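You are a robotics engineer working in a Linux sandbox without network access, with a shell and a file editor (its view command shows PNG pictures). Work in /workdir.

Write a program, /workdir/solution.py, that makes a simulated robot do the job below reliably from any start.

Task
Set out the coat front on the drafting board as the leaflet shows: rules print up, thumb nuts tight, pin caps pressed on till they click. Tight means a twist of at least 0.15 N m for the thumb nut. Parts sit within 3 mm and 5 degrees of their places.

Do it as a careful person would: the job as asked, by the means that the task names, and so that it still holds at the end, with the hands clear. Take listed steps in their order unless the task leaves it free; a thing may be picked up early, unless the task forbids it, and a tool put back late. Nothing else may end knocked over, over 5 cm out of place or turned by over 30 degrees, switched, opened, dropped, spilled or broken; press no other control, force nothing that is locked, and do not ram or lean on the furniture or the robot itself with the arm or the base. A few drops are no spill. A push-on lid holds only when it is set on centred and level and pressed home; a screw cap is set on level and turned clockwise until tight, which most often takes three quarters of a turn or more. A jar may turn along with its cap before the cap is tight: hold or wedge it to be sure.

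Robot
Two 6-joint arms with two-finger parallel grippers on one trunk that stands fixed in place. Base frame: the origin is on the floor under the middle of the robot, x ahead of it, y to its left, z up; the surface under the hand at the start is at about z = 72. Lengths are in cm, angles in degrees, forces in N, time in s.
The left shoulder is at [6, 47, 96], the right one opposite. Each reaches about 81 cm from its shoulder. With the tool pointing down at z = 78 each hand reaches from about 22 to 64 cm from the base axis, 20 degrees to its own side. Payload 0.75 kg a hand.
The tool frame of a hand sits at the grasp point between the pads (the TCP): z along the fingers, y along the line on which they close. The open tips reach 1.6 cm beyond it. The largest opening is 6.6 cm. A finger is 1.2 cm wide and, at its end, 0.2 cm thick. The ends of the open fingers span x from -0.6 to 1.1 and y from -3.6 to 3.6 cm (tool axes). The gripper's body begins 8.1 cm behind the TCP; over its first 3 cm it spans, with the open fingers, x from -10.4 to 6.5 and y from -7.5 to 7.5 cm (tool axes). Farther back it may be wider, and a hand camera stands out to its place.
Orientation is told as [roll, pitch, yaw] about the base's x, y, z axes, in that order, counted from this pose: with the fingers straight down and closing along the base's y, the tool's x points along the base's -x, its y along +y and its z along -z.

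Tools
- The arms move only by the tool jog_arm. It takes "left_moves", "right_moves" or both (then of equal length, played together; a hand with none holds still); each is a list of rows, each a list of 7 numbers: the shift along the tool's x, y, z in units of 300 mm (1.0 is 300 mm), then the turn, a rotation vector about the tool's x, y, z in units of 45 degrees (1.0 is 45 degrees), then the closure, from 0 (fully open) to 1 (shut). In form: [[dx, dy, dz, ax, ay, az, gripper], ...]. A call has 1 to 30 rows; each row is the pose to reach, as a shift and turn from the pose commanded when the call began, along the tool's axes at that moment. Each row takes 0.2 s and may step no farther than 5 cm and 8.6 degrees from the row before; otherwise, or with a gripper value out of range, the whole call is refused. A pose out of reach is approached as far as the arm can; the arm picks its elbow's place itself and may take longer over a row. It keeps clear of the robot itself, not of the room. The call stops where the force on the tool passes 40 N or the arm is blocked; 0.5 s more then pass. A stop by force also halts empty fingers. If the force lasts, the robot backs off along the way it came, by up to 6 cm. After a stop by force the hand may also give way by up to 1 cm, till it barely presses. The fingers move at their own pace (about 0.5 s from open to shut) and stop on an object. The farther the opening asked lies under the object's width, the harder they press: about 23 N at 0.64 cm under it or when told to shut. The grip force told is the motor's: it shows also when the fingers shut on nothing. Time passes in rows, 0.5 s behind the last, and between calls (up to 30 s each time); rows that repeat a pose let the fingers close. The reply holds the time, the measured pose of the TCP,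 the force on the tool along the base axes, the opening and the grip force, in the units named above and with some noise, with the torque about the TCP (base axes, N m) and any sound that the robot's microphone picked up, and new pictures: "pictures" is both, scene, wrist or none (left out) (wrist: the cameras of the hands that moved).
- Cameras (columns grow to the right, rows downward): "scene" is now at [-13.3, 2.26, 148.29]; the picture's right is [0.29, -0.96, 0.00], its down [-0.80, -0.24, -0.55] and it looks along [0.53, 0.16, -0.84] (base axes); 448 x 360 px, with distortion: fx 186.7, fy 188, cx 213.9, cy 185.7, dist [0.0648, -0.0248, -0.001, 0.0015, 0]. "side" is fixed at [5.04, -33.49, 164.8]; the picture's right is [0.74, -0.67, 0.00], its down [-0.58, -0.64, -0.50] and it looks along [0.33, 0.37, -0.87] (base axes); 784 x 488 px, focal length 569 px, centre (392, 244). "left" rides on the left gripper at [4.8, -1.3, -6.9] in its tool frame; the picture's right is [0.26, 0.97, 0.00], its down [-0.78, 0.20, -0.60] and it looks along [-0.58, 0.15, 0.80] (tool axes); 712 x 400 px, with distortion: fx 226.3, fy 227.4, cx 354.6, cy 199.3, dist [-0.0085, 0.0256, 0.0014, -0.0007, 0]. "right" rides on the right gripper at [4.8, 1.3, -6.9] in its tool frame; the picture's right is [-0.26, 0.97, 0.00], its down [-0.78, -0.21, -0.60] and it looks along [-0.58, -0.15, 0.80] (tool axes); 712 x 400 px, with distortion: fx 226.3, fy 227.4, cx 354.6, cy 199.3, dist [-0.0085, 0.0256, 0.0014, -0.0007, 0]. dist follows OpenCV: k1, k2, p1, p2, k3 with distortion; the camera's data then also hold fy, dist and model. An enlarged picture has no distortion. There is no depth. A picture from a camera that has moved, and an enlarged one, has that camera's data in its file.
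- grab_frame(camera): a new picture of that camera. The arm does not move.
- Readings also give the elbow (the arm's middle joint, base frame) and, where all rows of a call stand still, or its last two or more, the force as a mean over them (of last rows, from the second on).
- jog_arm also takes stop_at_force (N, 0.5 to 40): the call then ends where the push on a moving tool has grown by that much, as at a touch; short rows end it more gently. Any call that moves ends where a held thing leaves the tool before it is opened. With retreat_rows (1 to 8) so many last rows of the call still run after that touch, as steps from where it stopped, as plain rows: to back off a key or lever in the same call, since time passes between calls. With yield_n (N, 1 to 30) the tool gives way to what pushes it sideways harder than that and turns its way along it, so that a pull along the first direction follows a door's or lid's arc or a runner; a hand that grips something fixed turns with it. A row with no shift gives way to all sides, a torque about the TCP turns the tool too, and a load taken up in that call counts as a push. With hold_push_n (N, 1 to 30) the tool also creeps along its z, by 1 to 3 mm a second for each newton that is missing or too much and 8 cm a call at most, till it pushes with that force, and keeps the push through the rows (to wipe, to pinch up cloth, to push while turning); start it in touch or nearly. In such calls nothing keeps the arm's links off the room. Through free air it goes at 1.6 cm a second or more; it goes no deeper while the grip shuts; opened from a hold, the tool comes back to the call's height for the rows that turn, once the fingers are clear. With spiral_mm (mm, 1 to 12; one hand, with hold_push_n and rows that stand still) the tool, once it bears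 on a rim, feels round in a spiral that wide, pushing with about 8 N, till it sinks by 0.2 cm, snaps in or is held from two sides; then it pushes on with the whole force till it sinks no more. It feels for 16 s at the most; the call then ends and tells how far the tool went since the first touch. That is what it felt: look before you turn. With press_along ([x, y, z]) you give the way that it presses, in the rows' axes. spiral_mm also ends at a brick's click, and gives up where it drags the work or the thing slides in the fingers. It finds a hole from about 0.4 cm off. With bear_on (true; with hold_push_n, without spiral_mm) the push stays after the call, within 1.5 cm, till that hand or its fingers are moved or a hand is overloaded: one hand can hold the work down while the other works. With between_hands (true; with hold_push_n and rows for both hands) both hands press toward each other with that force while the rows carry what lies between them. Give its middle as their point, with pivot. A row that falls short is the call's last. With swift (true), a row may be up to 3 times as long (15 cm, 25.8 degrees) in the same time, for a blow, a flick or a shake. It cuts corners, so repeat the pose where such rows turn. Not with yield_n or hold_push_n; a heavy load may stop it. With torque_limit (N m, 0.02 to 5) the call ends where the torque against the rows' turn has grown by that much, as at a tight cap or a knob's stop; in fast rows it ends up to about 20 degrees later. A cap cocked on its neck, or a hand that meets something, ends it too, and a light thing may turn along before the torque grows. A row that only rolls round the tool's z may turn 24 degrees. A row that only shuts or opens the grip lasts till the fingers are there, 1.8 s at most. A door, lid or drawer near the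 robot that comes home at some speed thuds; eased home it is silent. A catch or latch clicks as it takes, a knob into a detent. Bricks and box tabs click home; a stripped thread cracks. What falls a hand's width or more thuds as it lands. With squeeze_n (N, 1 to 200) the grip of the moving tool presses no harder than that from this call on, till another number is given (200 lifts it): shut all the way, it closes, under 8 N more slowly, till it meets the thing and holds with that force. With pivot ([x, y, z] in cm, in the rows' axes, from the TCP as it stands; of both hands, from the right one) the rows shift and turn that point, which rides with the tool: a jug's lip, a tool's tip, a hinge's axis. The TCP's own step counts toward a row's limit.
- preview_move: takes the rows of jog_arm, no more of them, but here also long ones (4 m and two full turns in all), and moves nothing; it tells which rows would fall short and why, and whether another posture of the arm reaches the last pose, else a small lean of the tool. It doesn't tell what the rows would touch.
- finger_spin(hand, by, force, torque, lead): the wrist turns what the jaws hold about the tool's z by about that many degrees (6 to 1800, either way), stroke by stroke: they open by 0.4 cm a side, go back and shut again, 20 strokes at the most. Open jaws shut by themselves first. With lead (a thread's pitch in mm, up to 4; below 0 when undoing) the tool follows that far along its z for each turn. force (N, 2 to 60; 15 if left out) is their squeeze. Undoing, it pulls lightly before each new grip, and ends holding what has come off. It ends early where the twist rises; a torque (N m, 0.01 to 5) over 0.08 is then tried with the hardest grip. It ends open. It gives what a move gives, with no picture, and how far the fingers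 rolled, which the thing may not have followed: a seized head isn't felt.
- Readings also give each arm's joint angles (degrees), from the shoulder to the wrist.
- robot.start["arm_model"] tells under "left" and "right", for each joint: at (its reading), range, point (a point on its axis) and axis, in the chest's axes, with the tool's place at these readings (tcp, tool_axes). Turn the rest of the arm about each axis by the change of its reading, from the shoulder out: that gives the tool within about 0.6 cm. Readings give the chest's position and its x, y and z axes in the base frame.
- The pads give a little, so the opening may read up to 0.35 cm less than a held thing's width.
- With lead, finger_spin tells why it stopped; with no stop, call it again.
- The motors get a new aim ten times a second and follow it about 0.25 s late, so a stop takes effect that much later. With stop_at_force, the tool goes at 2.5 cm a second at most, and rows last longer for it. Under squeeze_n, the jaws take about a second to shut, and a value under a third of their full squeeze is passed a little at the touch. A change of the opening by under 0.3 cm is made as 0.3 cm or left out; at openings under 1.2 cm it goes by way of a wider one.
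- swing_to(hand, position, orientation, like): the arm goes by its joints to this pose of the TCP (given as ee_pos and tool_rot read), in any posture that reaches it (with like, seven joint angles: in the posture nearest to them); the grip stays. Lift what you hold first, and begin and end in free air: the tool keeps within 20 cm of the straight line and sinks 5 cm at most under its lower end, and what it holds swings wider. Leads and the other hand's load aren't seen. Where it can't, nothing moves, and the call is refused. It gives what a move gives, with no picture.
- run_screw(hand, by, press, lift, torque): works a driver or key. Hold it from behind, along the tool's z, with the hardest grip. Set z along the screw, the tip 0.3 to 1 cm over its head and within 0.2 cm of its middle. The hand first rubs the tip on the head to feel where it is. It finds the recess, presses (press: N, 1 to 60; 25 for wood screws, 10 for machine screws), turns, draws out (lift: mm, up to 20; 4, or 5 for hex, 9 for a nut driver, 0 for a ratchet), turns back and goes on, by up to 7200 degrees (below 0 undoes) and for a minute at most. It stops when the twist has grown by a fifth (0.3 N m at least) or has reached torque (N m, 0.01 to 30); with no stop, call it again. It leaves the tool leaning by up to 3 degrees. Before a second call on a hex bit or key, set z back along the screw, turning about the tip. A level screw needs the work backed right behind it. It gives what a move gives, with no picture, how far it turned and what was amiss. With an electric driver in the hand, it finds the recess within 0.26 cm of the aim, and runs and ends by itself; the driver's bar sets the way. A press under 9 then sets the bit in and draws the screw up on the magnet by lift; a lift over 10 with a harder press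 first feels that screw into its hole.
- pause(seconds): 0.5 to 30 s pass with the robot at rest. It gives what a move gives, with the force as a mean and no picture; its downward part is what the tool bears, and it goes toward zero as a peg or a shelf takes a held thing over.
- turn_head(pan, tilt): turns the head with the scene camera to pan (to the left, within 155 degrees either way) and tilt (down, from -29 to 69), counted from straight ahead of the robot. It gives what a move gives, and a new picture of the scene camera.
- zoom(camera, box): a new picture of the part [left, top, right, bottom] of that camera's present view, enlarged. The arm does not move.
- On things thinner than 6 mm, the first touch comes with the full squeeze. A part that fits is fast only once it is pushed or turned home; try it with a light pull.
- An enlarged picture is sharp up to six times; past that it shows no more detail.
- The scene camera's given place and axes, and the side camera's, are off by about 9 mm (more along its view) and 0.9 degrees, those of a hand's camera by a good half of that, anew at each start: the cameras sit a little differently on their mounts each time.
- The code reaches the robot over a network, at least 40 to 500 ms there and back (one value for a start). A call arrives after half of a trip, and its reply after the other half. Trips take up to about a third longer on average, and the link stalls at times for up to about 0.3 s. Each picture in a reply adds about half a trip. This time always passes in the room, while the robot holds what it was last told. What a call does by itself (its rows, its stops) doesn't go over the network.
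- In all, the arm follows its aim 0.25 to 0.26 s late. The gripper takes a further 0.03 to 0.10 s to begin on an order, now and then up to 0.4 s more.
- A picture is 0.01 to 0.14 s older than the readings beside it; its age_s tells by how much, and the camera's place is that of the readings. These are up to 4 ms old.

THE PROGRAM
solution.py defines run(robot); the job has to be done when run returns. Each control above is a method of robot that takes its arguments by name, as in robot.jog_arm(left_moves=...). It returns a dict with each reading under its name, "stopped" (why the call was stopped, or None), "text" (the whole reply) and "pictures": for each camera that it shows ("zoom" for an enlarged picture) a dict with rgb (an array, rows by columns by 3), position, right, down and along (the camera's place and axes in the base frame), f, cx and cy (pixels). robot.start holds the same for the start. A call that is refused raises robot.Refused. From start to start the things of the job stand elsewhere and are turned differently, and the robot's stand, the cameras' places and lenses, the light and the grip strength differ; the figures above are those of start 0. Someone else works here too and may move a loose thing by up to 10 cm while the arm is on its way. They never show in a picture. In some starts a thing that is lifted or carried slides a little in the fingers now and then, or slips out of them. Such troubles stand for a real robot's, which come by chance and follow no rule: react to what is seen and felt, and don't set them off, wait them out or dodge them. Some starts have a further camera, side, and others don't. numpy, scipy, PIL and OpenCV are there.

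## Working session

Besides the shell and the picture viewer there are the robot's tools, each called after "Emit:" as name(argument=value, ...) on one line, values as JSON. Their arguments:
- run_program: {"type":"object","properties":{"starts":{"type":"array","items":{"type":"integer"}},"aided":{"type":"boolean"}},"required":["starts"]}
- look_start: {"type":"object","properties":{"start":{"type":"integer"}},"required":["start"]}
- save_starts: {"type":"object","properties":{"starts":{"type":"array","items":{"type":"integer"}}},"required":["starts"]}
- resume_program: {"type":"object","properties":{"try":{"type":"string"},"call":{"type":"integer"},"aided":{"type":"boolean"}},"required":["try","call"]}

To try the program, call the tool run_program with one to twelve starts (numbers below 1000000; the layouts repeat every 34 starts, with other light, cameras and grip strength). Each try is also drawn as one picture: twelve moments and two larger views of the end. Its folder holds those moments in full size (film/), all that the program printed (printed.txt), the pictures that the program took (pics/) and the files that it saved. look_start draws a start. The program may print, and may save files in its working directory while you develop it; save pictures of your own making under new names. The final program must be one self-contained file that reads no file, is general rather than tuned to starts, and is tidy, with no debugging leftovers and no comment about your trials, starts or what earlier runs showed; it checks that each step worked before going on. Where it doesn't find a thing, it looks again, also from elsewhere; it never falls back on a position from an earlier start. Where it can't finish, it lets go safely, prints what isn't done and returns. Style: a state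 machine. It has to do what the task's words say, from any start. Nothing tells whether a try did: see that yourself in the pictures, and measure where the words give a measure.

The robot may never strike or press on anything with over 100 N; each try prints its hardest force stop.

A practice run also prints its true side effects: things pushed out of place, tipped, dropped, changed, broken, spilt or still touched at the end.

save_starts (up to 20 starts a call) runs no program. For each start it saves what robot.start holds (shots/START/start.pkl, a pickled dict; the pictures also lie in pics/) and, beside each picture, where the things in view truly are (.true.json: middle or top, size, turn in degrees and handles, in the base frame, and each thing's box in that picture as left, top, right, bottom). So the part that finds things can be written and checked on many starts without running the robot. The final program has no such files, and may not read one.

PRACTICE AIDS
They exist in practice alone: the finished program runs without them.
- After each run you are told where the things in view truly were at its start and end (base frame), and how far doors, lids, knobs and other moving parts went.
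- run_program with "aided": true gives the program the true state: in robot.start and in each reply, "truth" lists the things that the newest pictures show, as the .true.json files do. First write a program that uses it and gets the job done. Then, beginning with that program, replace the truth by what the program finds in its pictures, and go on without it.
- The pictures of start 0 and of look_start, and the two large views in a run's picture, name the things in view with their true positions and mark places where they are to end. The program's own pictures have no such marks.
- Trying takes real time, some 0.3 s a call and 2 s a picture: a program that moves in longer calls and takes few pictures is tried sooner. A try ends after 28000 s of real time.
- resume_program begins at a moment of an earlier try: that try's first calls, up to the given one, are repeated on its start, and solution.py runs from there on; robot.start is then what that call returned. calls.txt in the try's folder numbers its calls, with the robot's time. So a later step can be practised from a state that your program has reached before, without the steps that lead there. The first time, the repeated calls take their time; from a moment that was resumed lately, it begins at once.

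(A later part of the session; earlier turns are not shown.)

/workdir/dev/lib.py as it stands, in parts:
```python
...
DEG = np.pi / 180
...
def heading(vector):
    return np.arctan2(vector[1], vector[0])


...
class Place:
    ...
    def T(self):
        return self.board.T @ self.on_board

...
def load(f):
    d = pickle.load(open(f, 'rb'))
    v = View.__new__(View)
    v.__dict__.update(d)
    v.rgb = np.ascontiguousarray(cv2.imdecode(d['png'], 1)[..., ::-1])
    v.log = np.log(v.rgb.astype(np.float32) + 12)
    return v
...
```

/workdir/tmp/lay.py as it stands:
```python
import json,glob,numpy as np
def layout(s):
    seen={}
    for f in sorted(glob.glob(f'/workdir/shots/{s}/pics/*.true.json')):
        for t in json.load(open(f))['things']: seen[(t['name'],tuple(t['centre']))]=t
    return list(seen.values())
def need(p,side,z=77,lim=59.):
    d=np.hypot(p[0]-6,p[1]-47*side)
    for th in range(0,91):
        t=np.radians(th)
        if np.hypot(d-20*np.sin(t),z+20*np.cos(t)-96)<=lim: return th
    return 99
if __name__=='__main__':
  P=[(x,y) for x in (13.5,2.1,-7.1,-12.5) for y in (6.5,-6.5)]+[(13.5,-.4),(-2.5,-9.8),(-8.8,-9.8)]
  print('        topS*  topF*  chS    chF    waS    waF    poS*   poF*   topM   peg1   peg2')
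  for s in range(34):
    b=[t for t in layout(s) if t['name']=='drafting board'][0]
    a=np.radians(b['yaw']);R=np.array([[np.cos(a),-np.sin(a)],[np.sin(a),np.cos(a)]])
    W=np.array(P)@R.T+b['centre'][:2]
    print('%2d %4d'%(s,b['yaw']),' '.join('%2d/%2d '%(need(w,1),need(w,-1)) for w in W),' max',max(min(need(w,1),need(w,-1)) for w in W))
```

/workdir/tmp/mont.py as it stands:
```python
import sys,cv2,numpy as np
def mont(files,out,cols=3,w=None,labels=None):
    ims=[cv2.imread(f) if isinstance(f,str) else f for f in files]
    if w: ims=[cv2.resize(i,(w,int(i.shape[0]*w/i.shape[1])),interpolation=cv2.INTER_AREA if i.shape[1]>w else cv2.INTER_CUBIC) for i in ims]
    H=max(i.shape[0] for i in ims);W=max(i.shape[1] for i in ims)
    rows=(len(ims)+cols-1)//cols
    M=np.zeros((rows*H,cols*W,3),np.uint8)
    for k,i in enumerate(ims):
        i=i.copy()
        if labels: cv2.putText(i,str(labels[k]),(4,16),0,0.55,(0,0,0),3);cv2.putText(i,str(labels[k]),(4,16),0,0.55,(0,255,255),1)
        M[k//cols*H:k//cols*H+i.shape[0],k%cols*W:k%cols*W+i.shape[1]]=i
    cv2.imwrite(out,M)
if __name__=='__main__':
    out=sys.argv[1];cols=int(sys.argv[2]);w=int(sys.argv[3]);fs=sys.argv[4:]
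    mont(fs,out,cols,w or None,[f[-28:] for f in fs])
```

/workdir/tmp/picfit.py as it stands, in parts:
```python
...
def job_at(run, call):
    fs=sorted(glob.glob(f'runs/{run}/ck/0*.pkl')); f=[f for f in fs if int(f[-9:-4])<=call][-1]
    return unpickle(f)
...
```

```bash
cd /workdir && ./lg 037_start34 "plan|locate|INSERT b|CHECK|!!" 200 | cut -c1-130 | grep -v "^== " | tail -95 | head -70
```

```text
plan right transfer [-15.  10.   0.] tilts [0, 0] hold [0.33 0.   2.25] sweep 30 [3.73 0.02 0.   3.71]
!! SETBACK in SET_DOWN thumb nut -> PLAN
plan left final [13.5 -6.5  1. ] tilts [0, 0] hold [0.33 0.   2.25] sweep 180 [0.71 0.01 0.7  0.  ]
plan right transfer [-15.  10.   0.] tilts [0, 0] hold [0.33 0.   2.25] sweep 30 [3.74 0.03 0.   3.72]
!! SETBACK in SET_DOWN thumb nut -> PLAN
plan left final [13.5  6.5  1.5] tilts [0, 0] hold [0.33 0.   2.25] sweep 180 [0.72 0.01 0.7  0.  ]
plan left final [-7.1 -6.5  1.5] tilts [20, 20] hold [-0.12  0.    2.14] sweep 0 [1.79 0.68 1.11 0.  ]
plan right transfer [-15.  10.   0.] tilts [0, 0] hold [0.33 0.   2.1 ] sweep 0 [3.4  0.01 0.   3.38]
!! SETBACK in SET_DOWN pin cap -> PLAN
plan left final [ 2.1 -6.5  1. ] tilts [0, 0] hold [0.33 0.   2.1 ] sweep 0 [0.38 0.02 0.37 0.  ]
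plan right final [-7.1  6.5  1. ] tilts [5, 5] hold [0.22 0.   2.12] sweep 0 [0.85 0.1  0.75 0.  ]
plan right final [2.1 6.5 1.5] tilts [30, 30] hold [-0.34  0.    2.1 ] sweep 0 [3.91 1.84 2.06 0.  ]
plan right transfer [-15.  10.   0.] tilts [5, 5] hold [0.44 0.   2.07] sweep 0 [3.47 0.06 0.03 3.38]
!! SETBACK in SET_DOWN pin cap -> PLAN
plan left final [13.5 -0.4  1.5] tilts [0, 0] hold [0.33 0.   2.1 ] sweep 0 [0.38 0.02 0.36 0.  ]
plan right transfer [-15.  10.   0.] tilts [5, 5] hold [0.44 0.   3.32] sweep 0 [5.3  0.09 0.03 5.17]
!! SETBACK in SET_DOWN button peg -> PLAN
plan left final [-8.8 -9.8 -1.2] tilts [20, 20] hold [-0.12  0.    3.39] sweep 0 [2.18 0.62 1.56 0.  ]
  INSERT button peg 0 False shift 0 off 0.09 height 0.03 of 0.75 [0.03]
  INSERT button peg 1 False shift 0 off 0.00 height 0.09 of 0.75 [0.09]
  INSERT button peg 2 True shift 0 off 0.06 height 1.09 of 0.75 [1.09]
  INSERT button peg 3 True shift 0 off 0.06 height 1.05 of 0.75 [1.05]
  INSERT button peg 4 False shift 0 off 0.03 height 0.09 of 0.75 [0.09]
  INSERT button peg 5 True shift 0 off 0.15 height 1.09 of 0.75 [1.09]
!! SETBACK in INSERT button peg -> CARRY
!! SETBACK in SET_DOWN button peg -> LOCATE
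233 button peg locate 0.94 1.00 [30.64 -2.99 73.94] [-1.52 -0.58  0.65  0.19 -0.49 -0.1 ]
plan left final [-8.8 -9.8 -1.2] tilts [20, 20] hold [-0.12  0.    3.39] sweep 0 [2.58 1.02 1.56 0.  ]
  INSERT button peg 0 False shift 0 off 0.04 height 0.01 of 0.75 [0.01]
  INSERT button peg 1 True shift 0 off 0.04 height 1.07 of 0.75 [1.07]
  INSERT button peg 2 True shift 0 off 0.29 height 1.18 of 0.75 [1.18]
  INSERT button peg 3 False shift 0 off 0.03 height -0.00 of 0.75 [-0.]
  INSERT button peg 4 False shift 0 off 0.03 height 0.02 of 0.75 [0.02]
  INSERT button peg 5 True shift 0 off 0.14 height 1.09 of 0.75 [1.09]
!! SETBACK in INSERT button peg -> CARRY
!! SETBACK in SET_DOWN button peg -> LOCATE
250 button peg locate 0.85 1.00 [30.79 -3.17 73.92] [  1.9   -1.05   0.24  -0.03  -0.27 -31.13]
plan left final [-8.8 -9.8 -1.2] tilts [20, 20] hold [-0.12  0.    3.39] sweep 0 [3.56 2.01 1.55 0.  ]
  INSERT button peg 0 False shift 0 off 0.06 height -0.05 of 0.75 [-0.05]
  INSERT button peg 1 True shift 0 off 0.13 height 1.14 of 0.75 [1.14]
  INSERT button peg 2 False shift 0 off 0.03 height 0.07 of 0.75 [0.07]
  INSERT button peg 3 False shift 0 off 0.04 height -0.04 of 0.75 [-0.04]
  INSERT button peg 4 False shift 0 off 0.07 height -0.10 of 0.75 [-0.1]
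  INSERT button peg 5 False shift 0 off 0.07 height 0.03 of 0.75 [0.03]
!! SETBACK in INSERT button peg -> CARRY
!! SETBACK in SET_DOWN button peg -> LOCATE
267 button peg locate 0.93 1.00 [30.9  -3.25 73.88] [ 0.9  -1.53 -0.72  0.28 -0.23  8.37]
plan left final [-8.8 -9.8 -1.2] tilts [20, 20] hold [-0.12  0.    3.39] sweep 0 [3.76 2.22 1.55 0.  ]
  INSERT button peg 0 False shift 0 off 0.07 height 0.04 of 0.75 [0.04]
  INSERT button peg 1 False shift 0 off 0.07 height 0.03 of 0.75 [0.03]
  INSERT button peg 2 False shift 0 off 0.02 height -0.00 of 0.75 [-0.]
  INSERT button peg 3 True shift 0 off 0.05 height 1.27 of 0.75 [1.27]
  INSERT button peg 4 True shift 0 off 0.04 height 0.77 of 0.75 [0.77]
  INSERT button peg 5 False shift 0 off 0.05 height 0.12 of 0.75 [0.12]
!! SETBACK in INSERT button peg -> CARRY
!! SETBACK in SET_DOWN button peg -> LOCATE
284 button peg locate 0.94 1.00 [30.89 -3.37 73.96] [ 0.19 -0.66  0.72  0.18 -0.39 15.09]
plan left final [-8.8 -9.8 -1.2] tilts [20, 20] hold [-0.12  0.    3.39] sweep 0 [4.49 2.94 1.55 0.  ]
  INSERT button peg 0 False shift 0 off 0.12 height -0.01 of 0.75 [-0.01]
  INSERT button peg 1 False shift 0 off 0.04 height -0.01 of 0.75 [-0.01]
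  INSERT button peg 2 False shift 0 off 0.05 height -0.04 of 0.75 [-0.04]
  INSERT button peg 3 True shift 0 off 0.02 height 1.03 of 0.75 [1.03]
  INSERT button peg 4 False shift 0 off 0.03 height -0.01 of 0.75 [-0.01]
  INSERT button peg 5 False shift 0 off 0.04 height -0.06 of 0.75 [-0.06]
!! SETBACK in INSERT button peg -> CARRY
!! SETBACK in SET_DOWN button peg -> LOCATE
301 button peg locate 0.83 1.00 [30.9  -3.35 73.89] [ 0.52  0.81 -0.6   0.05 -0.33  2.88]
plan left final [-8.8 -9.8 -1.2] tilts [20, 20] hold [-0.12  0.    3.39] sweep 0 [4.86 3.32 1.55 0.  ]
  INSERT button peg 0 False shift 0 off 0.01 height -0.04 of 0.75 [-0.04]
  INSERT button peg 1 False shift 0 off 0.04 height -0.05 of 0.75 [-0.05]
```

View /workdir/runs/037_start42/film.png

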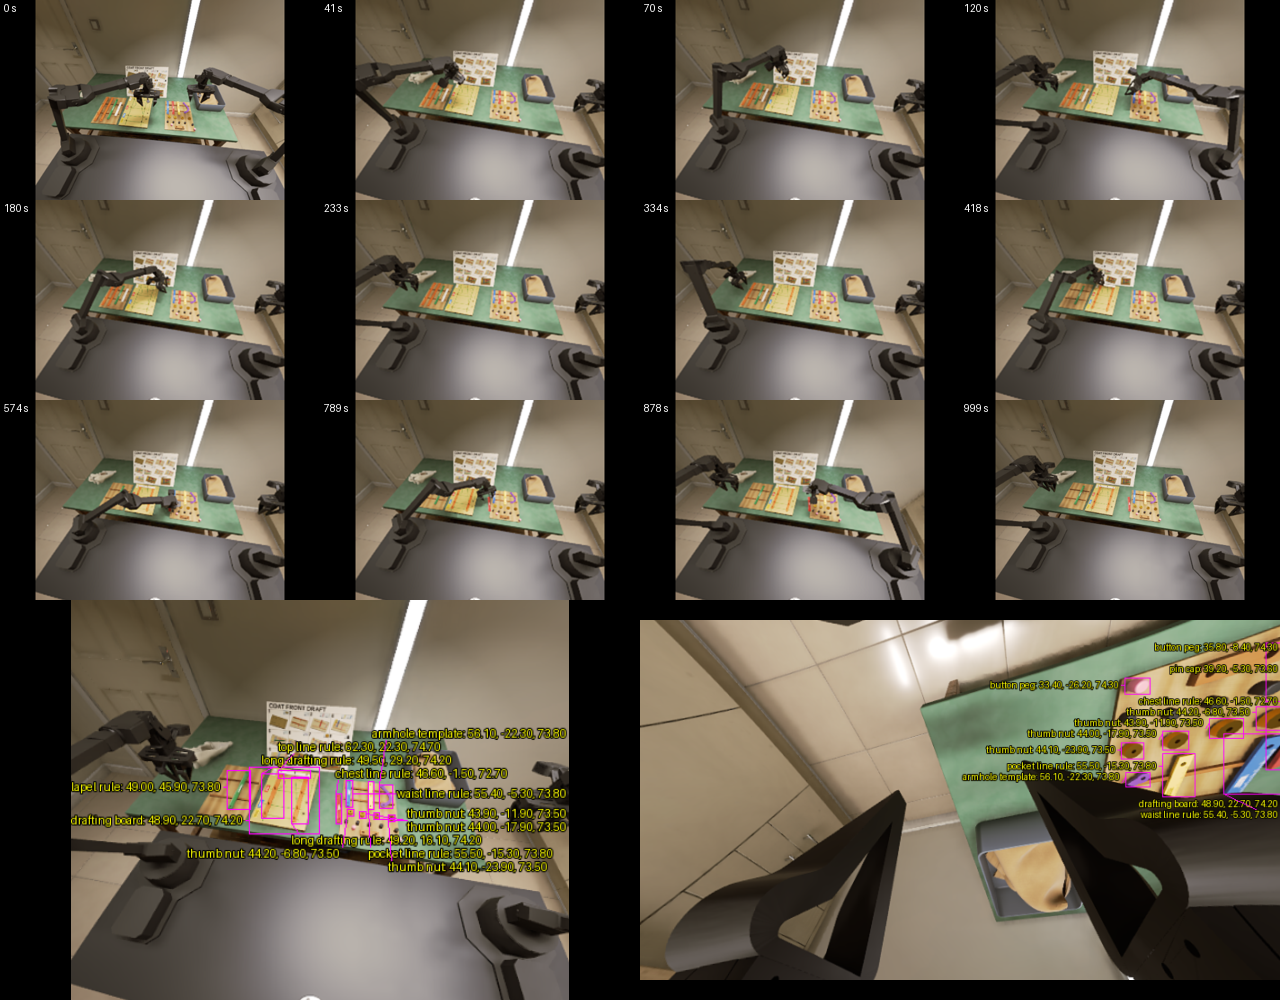

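```bash
cd /workdir && cat tmp/v2.py; ./lg 037_start34 "button peg refit|INSERT b" 200 | head -30; python3 tmp/v2.py 2 700 'runs/037_start42/v/0062_*' 'runs/037_start42/v/0063_*' 'runs/037_start42/v/0058_*' 'runs/037_start42/v/0081_*'
```

```text
import sys,glob,os
os.environ['OFFLINE']='1'
sys.path[:0]=['dev','tmp']
from lib import *
from mont import mont
fs=[f for p in sys.argv[3:] for f in sorted(glob.glob(p))]
mont([drawn(load(f)) for f in fs],'tmp/m1.png',int(sys.argv[1]),int(sys.argv[2]) or None,[f[5:8]+f[14:].replace('/v/',' ')[:-4] for f in fs])
215 button peg refit 0.93 1.00 [ 0.57 -0.42  0.67  0.25 -0.52 10.82]
216 button peg refit 0.84 0.84 [ 0.21  0.86 -0.43  0.95 -0.53  6.7 ]
217 button peg refit 0.93 1.00 [ 0.84  0.23 -1.27  0.16 -0.44  7.36]
218 button peg refit 0.53 0.75 [ 0.35  0.37  0.49 -0.42 -0.39 -3.13]
219 button peg refit 0.56 0.75 [-0.38  0.21  0.3   0.2  -0.09 -0.66]
220 button peg refit 0.36 0.75 [ 0.63 -0.38 -0.09 -0.45 -1.21 -4.93]
  INSERT button peg 0 False shift 0 off 0.09 height 0.03 of 0.75 [0.03]
221 button peg refit 0.59 0.75 [ 0.27  0.27  0.1  -0.07 -0.05 -0.49]
222 button peg refit 0.30 0.75 [ 0.58 -0.91 -0.33 -0.91 -0.82 -0.24]
  INSERT button peg 1 False shift 0 off 0.00 height 0.09 of 0.75 [0.09]
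223 button peg refit 0.53 0.75 [-0.09 -0.37 -0.18  0.28  0.09 -0.43]
224 button peg refit 0.56 0.81 [ 0.55 -0.5   0.4  -1.33 -2.88  5.22]
  INSERT button peg 2 True shift 0 off 0.06 height 1.09 of 0.75 [1.09]
225 button peg refit 0.59 0.78 [-0.63  0.57 -0.09  1.22  2.85 -0.94]
226 button peg refit 0.55 0.81 [ 0.08 -0.2   0.12  0.05 -0.34 -2.29]
  INSERT button peg 3 True shift 0 off 0.06 height 1.05 of 0.75 [1.05]
227 button peg refit 0.54 0.75 [-0.09  0.06 -0.05 -0.11  0.3  -1.93]
228 button peg refit 0.33 0.75 [ 0.51 -0.15 -0.05 -0.44 -0.69 -3.32]
  INSERT button peg 4 False shift 0 off 0.03 height 0.09 of 0.75 [0.09]
229 button peg refit 0.54 0.75 [-0.19  0.12  0.06  0.06  0.01 -1.7 ]
230 button peg refit 0.60 0.75 [ 0.17  0.38  0.05 -0.17  0.51 -4.69]
  INSERT button peg 5 True shift 0 off 0.15 height 1.09 of 0.75 [1.09]
!! SETBACK in INSERT button peg -> CARRY
231 button peg refit 0.85 0.81 [ 0.59 -0.62 -0.36  0.23 -0.4   5.79]
234 button peg refit 0.95 1.00 [-0.22 -0.89 -0.44 -0.46  0.09  5.02]
235 button peg refit 0.49 0.69 [ 1.81 -0.81  0.65  0.03 -0.81  1.33]
236 button peg refit 0.61 0.75 [-0.02  0.32 -0.07 -0.07  0.18  0.09]
237 button peg refit 0.30 0.72 [ 0.27 -0.16 -0.19 -0.26 -0.77  2.32]
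  INSERT button peg 0 False shift 0 off 0.04 height 0.01 of 0.75 [0.01]
238 button peg refit 0.60 0.66 [ 0.34 -0.47 -0.01 -0.85 -1.21  1.86]
```

View /workdir/tmp/m1.png

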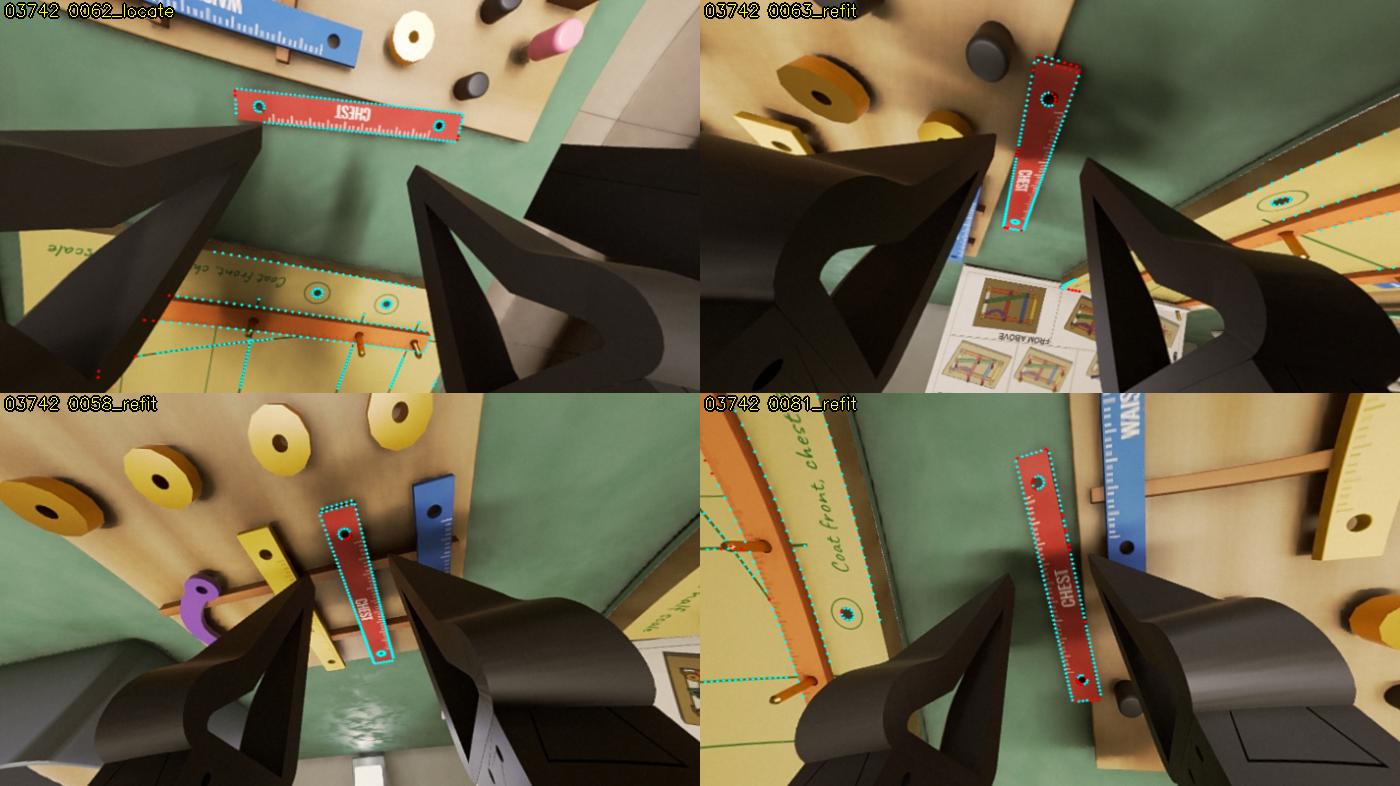

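```bash
cd /workdir && ./lg 037_start38 "button peg refit|INSERT b" 200 | sed -n 8,20p; python3 tmp/v2.py 3 500 'runs/037_start34/v/0219_*' 'runs/037_start34/v/0220_*' 'runs/037_start34/v/0224_*' 'runs/037_start38/v/0367_*' 'runs/037_start38/v/0368_*' 'runs/037_start38/v/0376_*' 'runs/037_start38/v/0377_*' 'runs/037_start38/v/0378_*' 'runs/037_start38/v/0359_*'
```

```text
  INSERT button peg 1 False shift 0 off 0.02 height -0.02 of 0.75 [-0.02]
332 button peg refit 0.54 0.88 [ 0.    0.12  0.16 -0.28 -0.24 -1.41]
333 button peg refit 0.14 0.88 [-0.77 -2.33 -0.3  -1.66  0.66 -2.07]
  INSERT button peg 2 False shift 0 off 0.02 height -0.02 of 0.75 [-0.02]
334 button peg refit 0.47 0.88 [ 0.09 -0.08 -0.23  0.08 -0.02  1.33]
335 button peg refit 0.27 0.88 [ 0.76 -0.88 -0.05 -0.96 -1.32  2.83]
  INSERT button peg 3 False shift 0 off 0.00 height 0.56 of 0.75 [0.56]
336 button peg refit 0.46 0.88 [ 0.58 -0.62  0.13 -0.92 -1.31  0.78]
337 button peg refit 0.18 0.88 [ 0.   -0.02  0.01 -0.67 -0.85  5.08]
  INSERT button peg 4 False shift 0 off 0.10 height -0.01 of 0.75 [-0.01]
338 button peg refit 0.31 0.88 [ 0.61 -0.3  -0.09 -1.6  -1.78 -1.26]
339 button peg refit 0.26 0.88 [ 0.71 -0.55  0.1  -1.91 -2.16 -2.46]
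  INSERT button peg 5 False shift 0 off 0.07 height 1.02 of 0.75 [1.02]
```

View /workdir/tmp/m1.png

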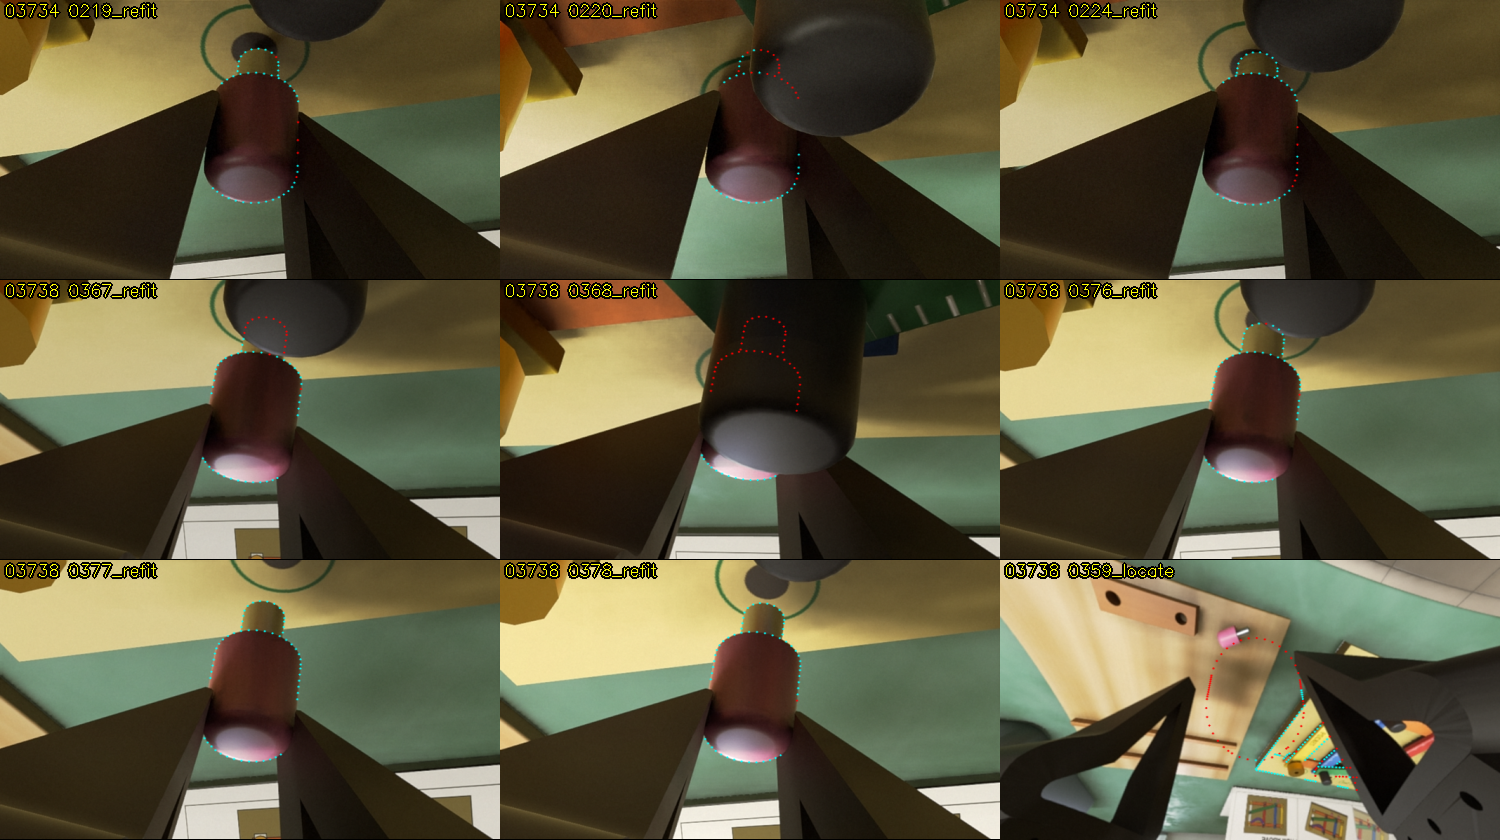

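```bash
cd /workdir && grep -n "height 6.16\|height 2.41" runs/037_start38/out.txt; n=$(grep -n "height 6.16" runs/037_start38/out.txt | cut -d: -f1); sed -n $((n-22)),$((n))p runs/037_start38/out.txt | cut -c1-140; n=$(grep -n "height 2.41" runs/037_start38/out.txt | cut -d: -f1); sed -n $((n-36)),$((n))p runs/037_start38/out.txt | cut -c1-140
```

```text
1860:  INSERT button peg 5 True shift 0 off 0.31 height 2.41 of 0.75 [2.41]
2253:  INSERT button peg 3 True shift 0 off 1.80 height 6.16 of 0.75 [6.16]
    z 0.80 [ 0.49 -1.05  1.49] off 1.16 [ 0.9 -1.   2.3] 
    z 0.50 [-0.64  0.55 -0.45] off 0.84 [-5.5  3.2  3.9] 
    z 0.20 [ 0.58 -0.99  1.51] off 1.15 [-5.2  2.9  3.9] 
    z -0.10 [ 0.63 -0.65  1.99] off 0.90 [-8.8  8.   4.3] 
440 button peg refit 0.16 0.91 [ 0.23  0.15 -0.31 -0.03 -0.25 -2.36]
   board 76 41 [-0.68 -0.69 -1.78 -0.45 -1.28  0.27]
  INSERT button peg 2 False shift 0 off 0.03 height 0.10 of 0.75 [0.1]
441 button peg refit 0.40 0.91 [ 1.67 -0.79  0.01 -2.4  -3.66 -0.28]
   board 76 44 [ 0.32 -0.03  0.16  0.    0.14 -0.  ]
    z 1.40 [12.61 -9.4  66.11] off 15.73 [-13.9  10.6   1.2] 
    z 1.40 [12.12 -9.83 64.16] off 15.60 [-11.1   8.4   2.6] 
    z 1.40 [11.45 -9.44 59.97] off 14.84 [-11.5   9.3  -0.1] 
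    z 1.40 [12.25 -7.72 61.72] off 14.48 [-13.2  10.1   1.2] 
    z 1.40 [ 10.05 -11.04  59.98] off 14.92 [-7.6  6.1 -0.3] 
    z 1.40 [ 9.52 -8.15 62.1 ] off 12.53 [-11.3   7.7   2. ] 
    z 1.40 [ 8.5  -6.15 55.38] off 10.49 [-11.6   9.2   2.7] 
    z 1.40 [ 8.78 -6.86 54.29] off 11.14 [-14.5  10.7   2. ] 
    z 1.40 [ 9.91 -6.68 56.34] off 11.96 [-13.4  10.3   2. ] 
    z 1.40 [ 9.81 -7.87 57.34] off 12.58 [-13.8  10.2   1.3] 
    z 1.10 [11.12 -9.31 64.09] off 14.50 [-11.3   7.8   1.4] 
442 button peg refit 0.57 0.94 [-0.19 -0.88 -0.21 -0.48 -0.53 -5.55]
   board 114 99 [-1.35  0.98 -1.3   0.38  0.83  0.04]
  INSERT button peg 3 True shift 0 off 1.80 height 6.16 of 0.75 [6.16]
    z 0.20 [-0.24  0.39 -0.38] off 0.46 [-9.5  6.3  3.4] 
    z -0.10 [0.08 0.59 1.01] off 0.59 [-18.6  13.2   4. ] 
374 button peg refit 0.15 0.88 [ 1.11 -0.58  0.2  -1.36 -1.58  0.27]
   board 77 42 [-0.02 -0.29 -1.64 -0.42 -0.92  0.21]
  INSERT button peg 3 False shift 0 off 0.05 height -0.04 of 0.75 [-0.04]
375 button peg refit 0.50 0.88 [ 1.6  -1.22  0.11 -2.4  -3.17 -1.28]
   board 74 42 [-0.83 -0.91 -0.71  0.   -0.72  0.49]
    z 1.40 [ 0.7  -0.68  5.73] off 0.98 [-18.8  15.8   4.1] 
    z 1.40 [-0.61  1.4   0.89] off 1.53 [-9.5  7.2  2.4] 
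    z 1.40 [ 3.19 -2.83  7.11] off 4.27 [ 7.8 -6.9  1.1] 
    z 1.40 [-0.38  0.52  3.69] off 0.64 [-2.2  0.8 -3.2] 
    z 1.40 [1.14 0.07 3.43] off 1.14 [ 6.9 -5.7 -4.9] 
    z 1.40 [ 1.13 -0.76  3.94] off 1.36 [ 9.2 -6.8 -5.5] 
    z 1.40 [ 1.46 -0.86  3.66] off 1.69 [ 22.9 -17.5  -6. ] 
    z 1.40 [ 2.26 -2.46  6.61] off 3.34 [ 6.  -5.6 -5.3] 
    z 1.40 [ 0.78 -1.83  6.26] off 1.99 [-17.3  14.    2.2] 
    z 1.40 [ 1.65 -0.21  5.45] off 1.66 [-20.4  15.    3.1] 
    z 1.10 [ 4.26 -2.85 10.14] off 5.12 [ 5.3 -3.6  1.9] 
376 button peg refit 0.48 0.91 [ 0.14 -0.04 -1.53 -0.38 -0.18 -4.02]
   board 72 39 [-0.45 -0.4  -0.75  0.11 -0.61  0.41]
  INSERT button peg 4 True shift 0 off 0.05 height 1.65 of 0.75 [1.65]
377 button peg refit 0.50 0.91 [-0.22  0.17  0.11  0.29 -0.01 -2.22]
   board 76 62 [ 0.55  0.17 -0.43  0.15  0.47 -0.03]
    z 1.40 [ 4.4  -2.03 14.96] off 4.84 [-10.4   7.1   1.8] 
    z 1.40 [ 4.7  -4.18 19.18] off 6.29 [-4.1  2.4 -4.7] 
    z 1.40 [ 4.62 -2.55 15.98] off 5.28 [ 20.  -15.7  -4.8] 
    z 1.40 [ 2.7  -3.15 15.74] off 4.15 [-16.1  12.4   0.7] 
    z 1.40 [ 4.81 -3.   18.97] off 5.67 [-17.2  14.1   2.6] 
    z 1.40 [ 3.95 -4.1  21.26] off 5.69 [ 13.1 -10.7  -3.3] 
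    z 1.40 [ 4.36 -3.65 17.69] off 5.69 [10.  -7.2 -3.5] 
    z 1.40 [ 5.8  -4.89 24.4 ] off 7.59 [-8.7  5.1 -2.4] 
    z 1.40 [ 4.13 -2.27 14.17] off 4.71 [ 21.5 -16.2  -3.3] 
    z 1.40 [ 4.05 -2.17 14.56] off 4.59 [-15.8  12.8   2.9] 
    z 1.10 [ 4.22 -2.98 18.75] off 5.16 [-17.1  13.9   2.1] 
378 button peg refit 0.53 0.91 [-0.13 -0.13  0.06 -0.02  0.04 -0.28]
   board 80 61 [ 0.23 -0.46  1.48  0.19  0.38  0.15]
  INSERT button peg 5 True shift 0 off 0.31 height 2.41 of 0.75 [2.41]
```

```bash
cd /workdir && cat tmp/pl3.py; ./lg 037_start47 "checkpoint" 10; python3 tmp/pl1.py 13
```

```text
import sys; sys.path[:0]=['tmp']
from picfit import *
job=job_at(sys.argv[1],int(sys.argv[2])); th=job.thing; sh=th.shape; board=job.board
print(sh.name,th.middle,'board',board.T[:2,3],heading(board.T[:2,0])/DEG,'place',job.place.T[:2,3])
ter=Terrain(board,without=th)
spots,_=resting_spots(board,ter,sh)
print(len(spots),'spots; board y',np.unique(np.round((inv(board.T)@spots)[:,1,3])))
for arm in job.hands.arms:
    print(arm.name,tw(arm.calibration.x[12:]),arm.calibration.x[:6]/DEG)
    c=hold_efforts(arm,ter,sh,np.array([th.T]+job.place.poses)); print('  src/place',c.min((1,2)))
    c=hold_efforts(arm,ter,sh,spots).min((1,2)); print('  spots ok',np.isfinite(c).sum(),c.min())
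    for nm,S in (('src',th.T),):
        T=(S@sh.holds).reshape(-1,4,4); q,span=arm.calibration.postures(T); k=span.argmin(); print('  min span',span.min(),q[k]/DEG)
== checkpoint call 39 t 159.2 SEARCH 0 long rule
== checkpoint call 120 t 333.6 CHOOSE 0 long rule
== checkpoint call 121 t 336.6 PLAN 0 long rule
== checkpoint call 130 t 357.5 INSERT 0 long rule
== checkpoint call 148 t 381.0 PRESS 0 long rule
== checkpoint call 162 t 405.0 CHOOSE 1 long rule
== checkpoint call 163 t 409.4 PLAN 1 long rule
== checkpoint call 164 t 412.1 PLAN 1 long rule
== checkpoint call 165 t 414.6 PLAN 1 long rule
== checkpoint call 166 t 417.2 PLAN 1 long rule
13 lon:1L0 lon:1L0 top:0L0 che:8R30L0 wai:3L-25 poc:5R20L-5 lap:1L-5 arm:4R0L0 nut:1L5/180 nut:2R15/80 nut:4R5L0/180 nut:4R5L0/180 cap:0L0 cap:1L10 cap:2L20 cap:2L15 cap:4R5L0 peg:0L-5 peg:4R5L-5 11s
```

```bash
cd /workdir && cat tmp/picfit.py | head -30; cat > tmp/th.py <<'E'
import sys; sys.path[:0]=['tmp']
from picfit import *
job=job_at(sys.argv[1],int(sys.argv[2]))
for t in job.things: print(t.shape.name,t.middle,'%.0f'%(heading(t.T[:2,0])/DEG),'lean %.0f'%(np.arccos(t.T[2,2])/DEG),'q %.2f'%t.quality,bool(t.place))
E
python3 tmp/th.py 037_start47 163; ./lg 037_start47 "scan long|search" 100 | head -24
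```

```text
import sys,glob,os,json
os.environ['OFFLINE']='1'
sys.path[:0]=['dev','tmp']
from lib import *
def job_at(run, call):
    fs=sorted(glob.glob(f'runs/{run}/ck/0*.pkl')); f=[f for f in fs if int(f[-9:-4])<=call][-1]
    return unpickle(f)
def pic_view(run, f, job):
    d=json.load(open(f[:-4]+'.json')); d['rgb']=cv2.imread(f)[...,::-1]
    v=View(d); arm=[a for a in job.hands.arms if a.name in f][0]
    told=v.told@inv(arm.mount); v.q=inverse(arm.shoulder,told)[0]; v.mount=arm.mount; v.opening=3.0
    arm.load=None; arm.place_view(v); return v
if __name__=='__main__':
    run=sys.argv[1]
    for f in sorted(glob.glob(f'runs/{run}/pics/*_left.png')+glob.glob(f'runs/{run}/pics/*_right.png'), key=lambda f:int(os.path.basename(f).split('_')[0])):
        n=int(os.path.basename(f).split('_')[0])
        if not int(sys.argv[2])<=n<=int(sys.argv[3]): continue
        job=job_at(run,n); v=pic_view(run,f,job)
        b=fit_edges(v,job.board,job.board.T,stiffness(.5,1),(6,3,2)); v.camera=job.board.T@inv(b.T)@v.camera; v.tool=job.board.T@inv(b.T)@v.tool
        th=[t for t in job.things if t.shape.name==sys.argv[4] and t.place][0]
        fit=th.shape.fit(v,th.T,th.shape.doubt(th.T,.05,.3,3),(6,3,2))
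        if fit.in_sight>.5: print(n,os.path.basename(f),b.agreeing,'%.2f %.2f'%(fit.merit,fit.in_sight),(apply(fit.T,th.shape.holes)-apply(th.T,th.shape.holes))[:,2]*10, apply(inv(job.board.T)@th.T,th.shape.holes)[:,1])
top rule [44.43 45.45 73.84] -2 lean 0 q 0.98 False
lapel rule [44.56 50.56 73.83] 179 lean 0 q 0.86 False
pin cap [38.07 57.95 74.15] 99 lean 62 q 0.67 False
long rule [44.82 61.06 73.81] -1 lean 0 q 1.00 False
chest rule [49.59 -5.65 74.39] -1 lean 3 q 0.94 False
waist rule [49.77 -0.84 73.62] -0 lean 0 q 0.98 False
pocket rule [ 49.86 -10.62  73.35] 179 lean 0 q 0.83 False
armhole template [ 50.06 -17.93  73.62] -0 lean 0 q 0.98 False
thumb nut [ 38.17 -13.17  73.77] -0 lean 0 q 0.97 False
thumb nut [38.25 -1.21 73.78] -0 lean 0 q 0.97 False
thumb nut [38.2  -7.2  73.78] -0 lean 0 q 0.97 False
pin cap [33.54 -0.47 73.47] -1 lean 0 q 0.91 False
pin cap [33.54 -5.31 73.5 ] -2 lean 0 q 0.89 False
pin cap [ 33.5  -10.12  73.52] 6 lean 0 q 0.82 False
button peg [ 29.72 -19.99  74.76] 3 lean 0 q 0.91 False
button peg [ 33.39 -14.86  73.39] -18 lean 0 q 0.64 False
thumb nut [ 38.12 -19.16  73.79] -1 lean 0 q 0.97 False
pin cap [ 33.44 -14.84  73.49] 0 lean 0 q 0.89 False
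pin cap [ 33.47 -19.71  73.51] -1 lean 0 q 0.84 False
button peg [27.23  1.26 74.76] -17 lean 0 q 0.97 False
long rule [41.23 47.92 73.99] 175 lean 0 q 0.62 False
long rule [42.29 58.34 75.87] 4 lean 3 q 0.56 False
long rule [44.5  22.34 74.25] -89 lean 0 q 1.00 True
1 search [37.99 47.72 74.  ] ['long rule', 'top rule', 'chest rule', 'waist rule', 'pocket rule', 'lapel rule', 'armhole template', 'thumb nut', 'pin cap', 'button peg']
  scan long rule 0.46 0.91 [32.77 62.68 72.13]
  scan long rule 0.46 0.91 [32.79 62.67 72.15]
  scan long rule 0.78 0.62 [44.14 62.45 72.07]
6 search [37.99 59.72 74.  ] ['long rule', 'chest rule', 'waist rule', 'pocket rule', 'armhole template', 'thumb nut', 'pin cap', 'button peg']
  scan long rule 0.99 1.00 [44.82 61.07 73.79]
  scan long rule 0.49 0.70 [44.4  56.09 76.05]
9 search [37.99 -2.28 74.  ] ['long rule', 'chest rule', 'waist rule', 'pocket rule', 'armhole template', 'thumb nut', 'pin cap', 'button peg']
11 search [ 37.99 -14.28  74.  ] ['long rule', 'pocket rule', 'armhole template', 'thumb nut', 'pin cap', 'button peg']
26 search [ 37.99 -26.28  74.  ] ['long rule', 'thumb nut', 'pin cap', 'button peg']
34 search [37.99 70.72 74.  ] ['long rule', 'pin cap', 'button peg']
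35 search [ 24.99 -19.28  74.  ] ['long rule', 'pin cap', 'button peg']
45 search [24.99 -7.28 74.  ] ['long rule']
46 search [ 37.99 -19.28  74.  ] ['long rule']
47 search [37.99 -7.28 74.  ] ['long rule']
48 search [ 50.99 -19.28  74.  ] ['long rule']
49 search [50.99 -7.28 74.  ] ['long rule']
50 search [ 24.99 -31.28  74.  ] ['long rule']
51 search [24.99  4.72 74.  ] ['long rule']
52 search [ 37.99 -31.28  74.  ] ['long rule']
53 search [37.99  4.72 74.  ] ['long rule']
54 search [ 50.99 -31.28  74.  ] ['long rule']
55 search [50.99  4.72 74.  ] ['long rule']
56 search [24.99 16.72 74.  ] ['long rule']
```

```bash
cd /workdir && n=$(grep -n "height 6.16" runs/037_start38/out.txt | cut -d: -f1); sed -n 1,${n}p runs/037_start38/out.txt | grep "== " | tail -2; sed -n ${n},\$p runs/037_start38/out.txt | grep "== " | head -1; python3 - <<'E'
import pickle,numpy as np
np.set_printoptions(precision=1,suppress=True,linewidth=200)
M=pickle.load(open('/workdir/runs/037_start38/moves.pkl','rb'))
t=[m[8] for m in M]
last=[m for m in M if m[0]=='left'][-42:-12]
for name,before,goal,q,cmd,terms,moved,free,time,force,x in last:
    print('%.0f'%time,int(free),'goal',np.degrees(goal),'q-goal',np.degrees(q-goal),'cmd-goal',np.degrees(cmd-goal))
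E
```

```text
== CARRY call 2443 t 4548.8
== checkpoint call 2446 t 4556.9 INSERT 17 button peg
== CARRY call 2509 t 4633.9
4585 1 goal [-38.6  66.7  37.6   2.9  44.3  -7. ] q-goal [-0.   0.3 -0.6  0.1  0.7  0.1] cmd-goal [-0.4 -0.6 -1.3 -0.1  0.3  0.2]
4586 0 goal [-38.6  67.   37.5   2.9  44.   -7.1] q-goal [-0.   0.  -0.1 -0.3  0.3 -0. ] cmd-goal [-0.4 -0.7 -0.2 -0.2 -0.2 -0.5]
4587 0 goal [-38.5  67.1  37.3   2.8  44.1  -6.9] q-goal [-0.   0.3 -0.5  0.1  0.3 -0.1] cmd-goal [ 0.2 -0.7 -1.1  0.1 -0.2  0.2]
4588 0 goal [-38.5  67.5  37.3   2.8  43.8  -6.9] q-goal [-0.  -0.1 -0.  -0.1  0.2  0.2] cmd-goal [ 0.2 -1.  -0.2 -0.2 -0.2  0.2]
4589 0 goal [-38.5  67.8  37.2   2.8  43.6  -6.9] q-goal [ 0.   0.1 -0.4 -0.2  0.5  0.3] cmd-goal [ 0.2 -0.7 -1.1  0.1 -0.2 -0.5]
4591 0 goal [-38.5  68.1  37.1   2.8  43.3  -7. ] q-goal [-0.  -0.2  0.3  0.1 -0.3 -0. ] cmd-goal [-0.4 -0.7 -0.2  0.1 -0.2 -0.5]
4592 0 goal [-38.5  68.5  37.    2.8  43.1  -7. ] q-goal [ 0.  -0.2  0.2 -0.1 -0.1  0. ] cmd-goal [ 0.2 -0.7 -1.1 -0.2 -0.  -0.4]
4593 0 goal [-38.5  68.5  37.    2.8  43.1  -7. ] q-goal [-0.   0.  -0.3 -0.1  0.1 -0. ] cmd-goal [-0.4 -0.7 -1.1  0.1 -0.  -0.5]
4596 0 goal [-38.6  66.6  37.1   2.7  44.8  -6.9] q-goal [ 0.  -0.1  0.7 -0.3 -0.2  0.2] cmd-goal [-0.4 -2.4 -0.2 -0.2 -0.   0.2]
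4597 1 goal [-38.6  66.6  37.6   2.9  44.4  -7. ] q-goal [-0.  -0.1  0.3 -0.  -0.5  0. ] cmd-goal [-0.4 -0.7 -1.1  0.1 -0.2 -0.5]
4600 1 goal [-38.6  66.7  37.7   2.8  44.2  -7.2] q-goal [-0.  -0.2  0.3  0.1 -0.5  0. ] cmd-goal [ 0.2 -0.7 -1.2  0.1  0.2 -0.5]
4601 1 goal [-38.6  66.7  37.7   2.8  44.2  -7.2] q-goal [ 0.1  0.1 -0.3 -0.2  0.5  0.2] cmd-goal [ 0.2 -0.6 -1.3 -0.1  0.4 -0.5]
4602 1 goal [-38.6  66.7  37.7   2.8  44.2  -7.2] q-goal [ 0.1  0.1 -0.3 -0.1  0.2 -0. ] cmd-goal [-0.4 -2.3 -0.3  0.1  0.  -0.6]
4603 0 goal [-38.6  67.   37.6   2.8  43.9  -7.2] q-goal [-0.1 -0.1  0.2  0.2  0.  -0.5] cmd-goal [-0.4 -0.7 -0.2  0.2 -0.  -0.6]
4604 0 goal [-38.6  67.3  37.6   2.9  43.7  -7.2] q-goal [-0.1  0.2 -0.7  0.2  0.4 -0.5] cmd-goal [ 0.2 -0.7 -1.  -0.  -0.   0.1]
4605 0 goal [-38.6  67.6  37.5   2.9  43.4  -7.2] q-goal [-0.   0.  -0.   0.2  0.2 -0.4] cmd-goal [ 0.2 -0.7 -0.2 -0.  -0.   0.1]
4606 0 goal [-38.6  68.   37.4   2.9  43.2  -7.3] q-goal [-0.1 -0.1 -0.   0.1 -0.1 -0.3] cmd-goal [ 0.2 -0.7 -1.  -0.  -0.   0.1]
4608 0 goal [-38.6  68.3  37.3   2.9  42.9  -7.3] q-goal [-0.  -0.1 -0.2  0.1  0.1 -0.3] cmd-goal [ 0.2 -0.7 -1.  -0.  -0.   0.1]
4609 0 goal [-38.6  68.2  37.4   2.9  43.   -7.3] q-goal [-0.   0.  -0.3  0.   0.4 -0.2] cmd-goal [ 0.2 -2.4 -0.2 -0.  -0.1  0.1]
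4611 0 goal [-38.6  66.4  37.4   2.8  44.9  -7.4] q-goal [ 0.   0.4 -0.4 -0.   0.5  0.1] cmd-goal [ 0.2 -2.4 -0.2 -0.   0.1  0.1]
4616 1 goal [-38.5  69.8  18.7   1.8  58.9  -6.1] q-goal [-0.  -0.5  1.3  0.3 -0.3 -0.4] cmd-goal [ 0.2 -0.7 -0.7 -0.1  0.1  0.1]
4617 1 goal [-38.5  69.8  18.7   1.8  58.9  -6.1] q-goal [-0.   0.9 -1.3  0.   1.1  0.2] cmd-goal [ 0.2 -0.5 -0.7 -0.2  0.2  0.2]
4618 1 goal [-38.5  69.8  18.7   1.8  58.9  -6.1] q-goal [ 0.  -0.8  3.  -0.2 -1.6  0.3] cmd-goal [ 0.2 -0.9 -0.6 -0.2 -0.2  0.1]
4620 1 goal [-38.5  69.8  18.7   1.8  58.9  -6.1] q-goal [ 0.   0.7 -0.6  0.3  0.9 -0.1] cmd-goal [ 0.2 -0.5 -0.7  0.2  0.4  0. ]
4621 1 goal [-38.5  69.8  18.7   1.8  58.9  -6.1] q-goal [-0.2 -0.9  3.2  0.1 -1.6 -0.2] cmd-goal [-0.4 -0.8 -0.7 -0.1  0.   0. ]
4622 1 goal [-38.5  69.8  18.7   1.8  58.9  -6.1] q-goal [ 0.  -1.4  3.5 -0.1 -1.   0. ] cmd-goal [ 0.2 -0.5 -0.7 -0.1  0.7  0.1]
4624 1 goal [-38.5  69.8  18.7   1.8  58.9  -6.1] q-goal [0.  0.1 1.5 0.  0.5 0.1] cmd-goal [ 0.1  0.  -0.7  0.2  1.1  0.1]
4625 1 goal [-38.5  69.8  18.7   1.8  58.9  -6.1] q-goal [ 0.   0.4  1.  -0.   0.4 -0.2] cmd-goal [ 0.1  0.  -0.7 -0.   0.9  0.1]
4627 1 goal [-38.5  69.8  18.7   1.8  58.9  -6.1] q-goal [ 0.   0.1  1.4  0.2  0.1 -0.2] cmd-goal [ 0.1 -0.2 -0.7 -0.   0.7  0.1]
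4628 1 goal [-38.5  69.8  18.7   1.8  58.9  -6.1] q-goal [ 0.   0.4  0.6 -0.1  0.5  0.2] cmd-goal [ 0.1 -0.2 -0.7 -0.1  0.7  0.2]
```

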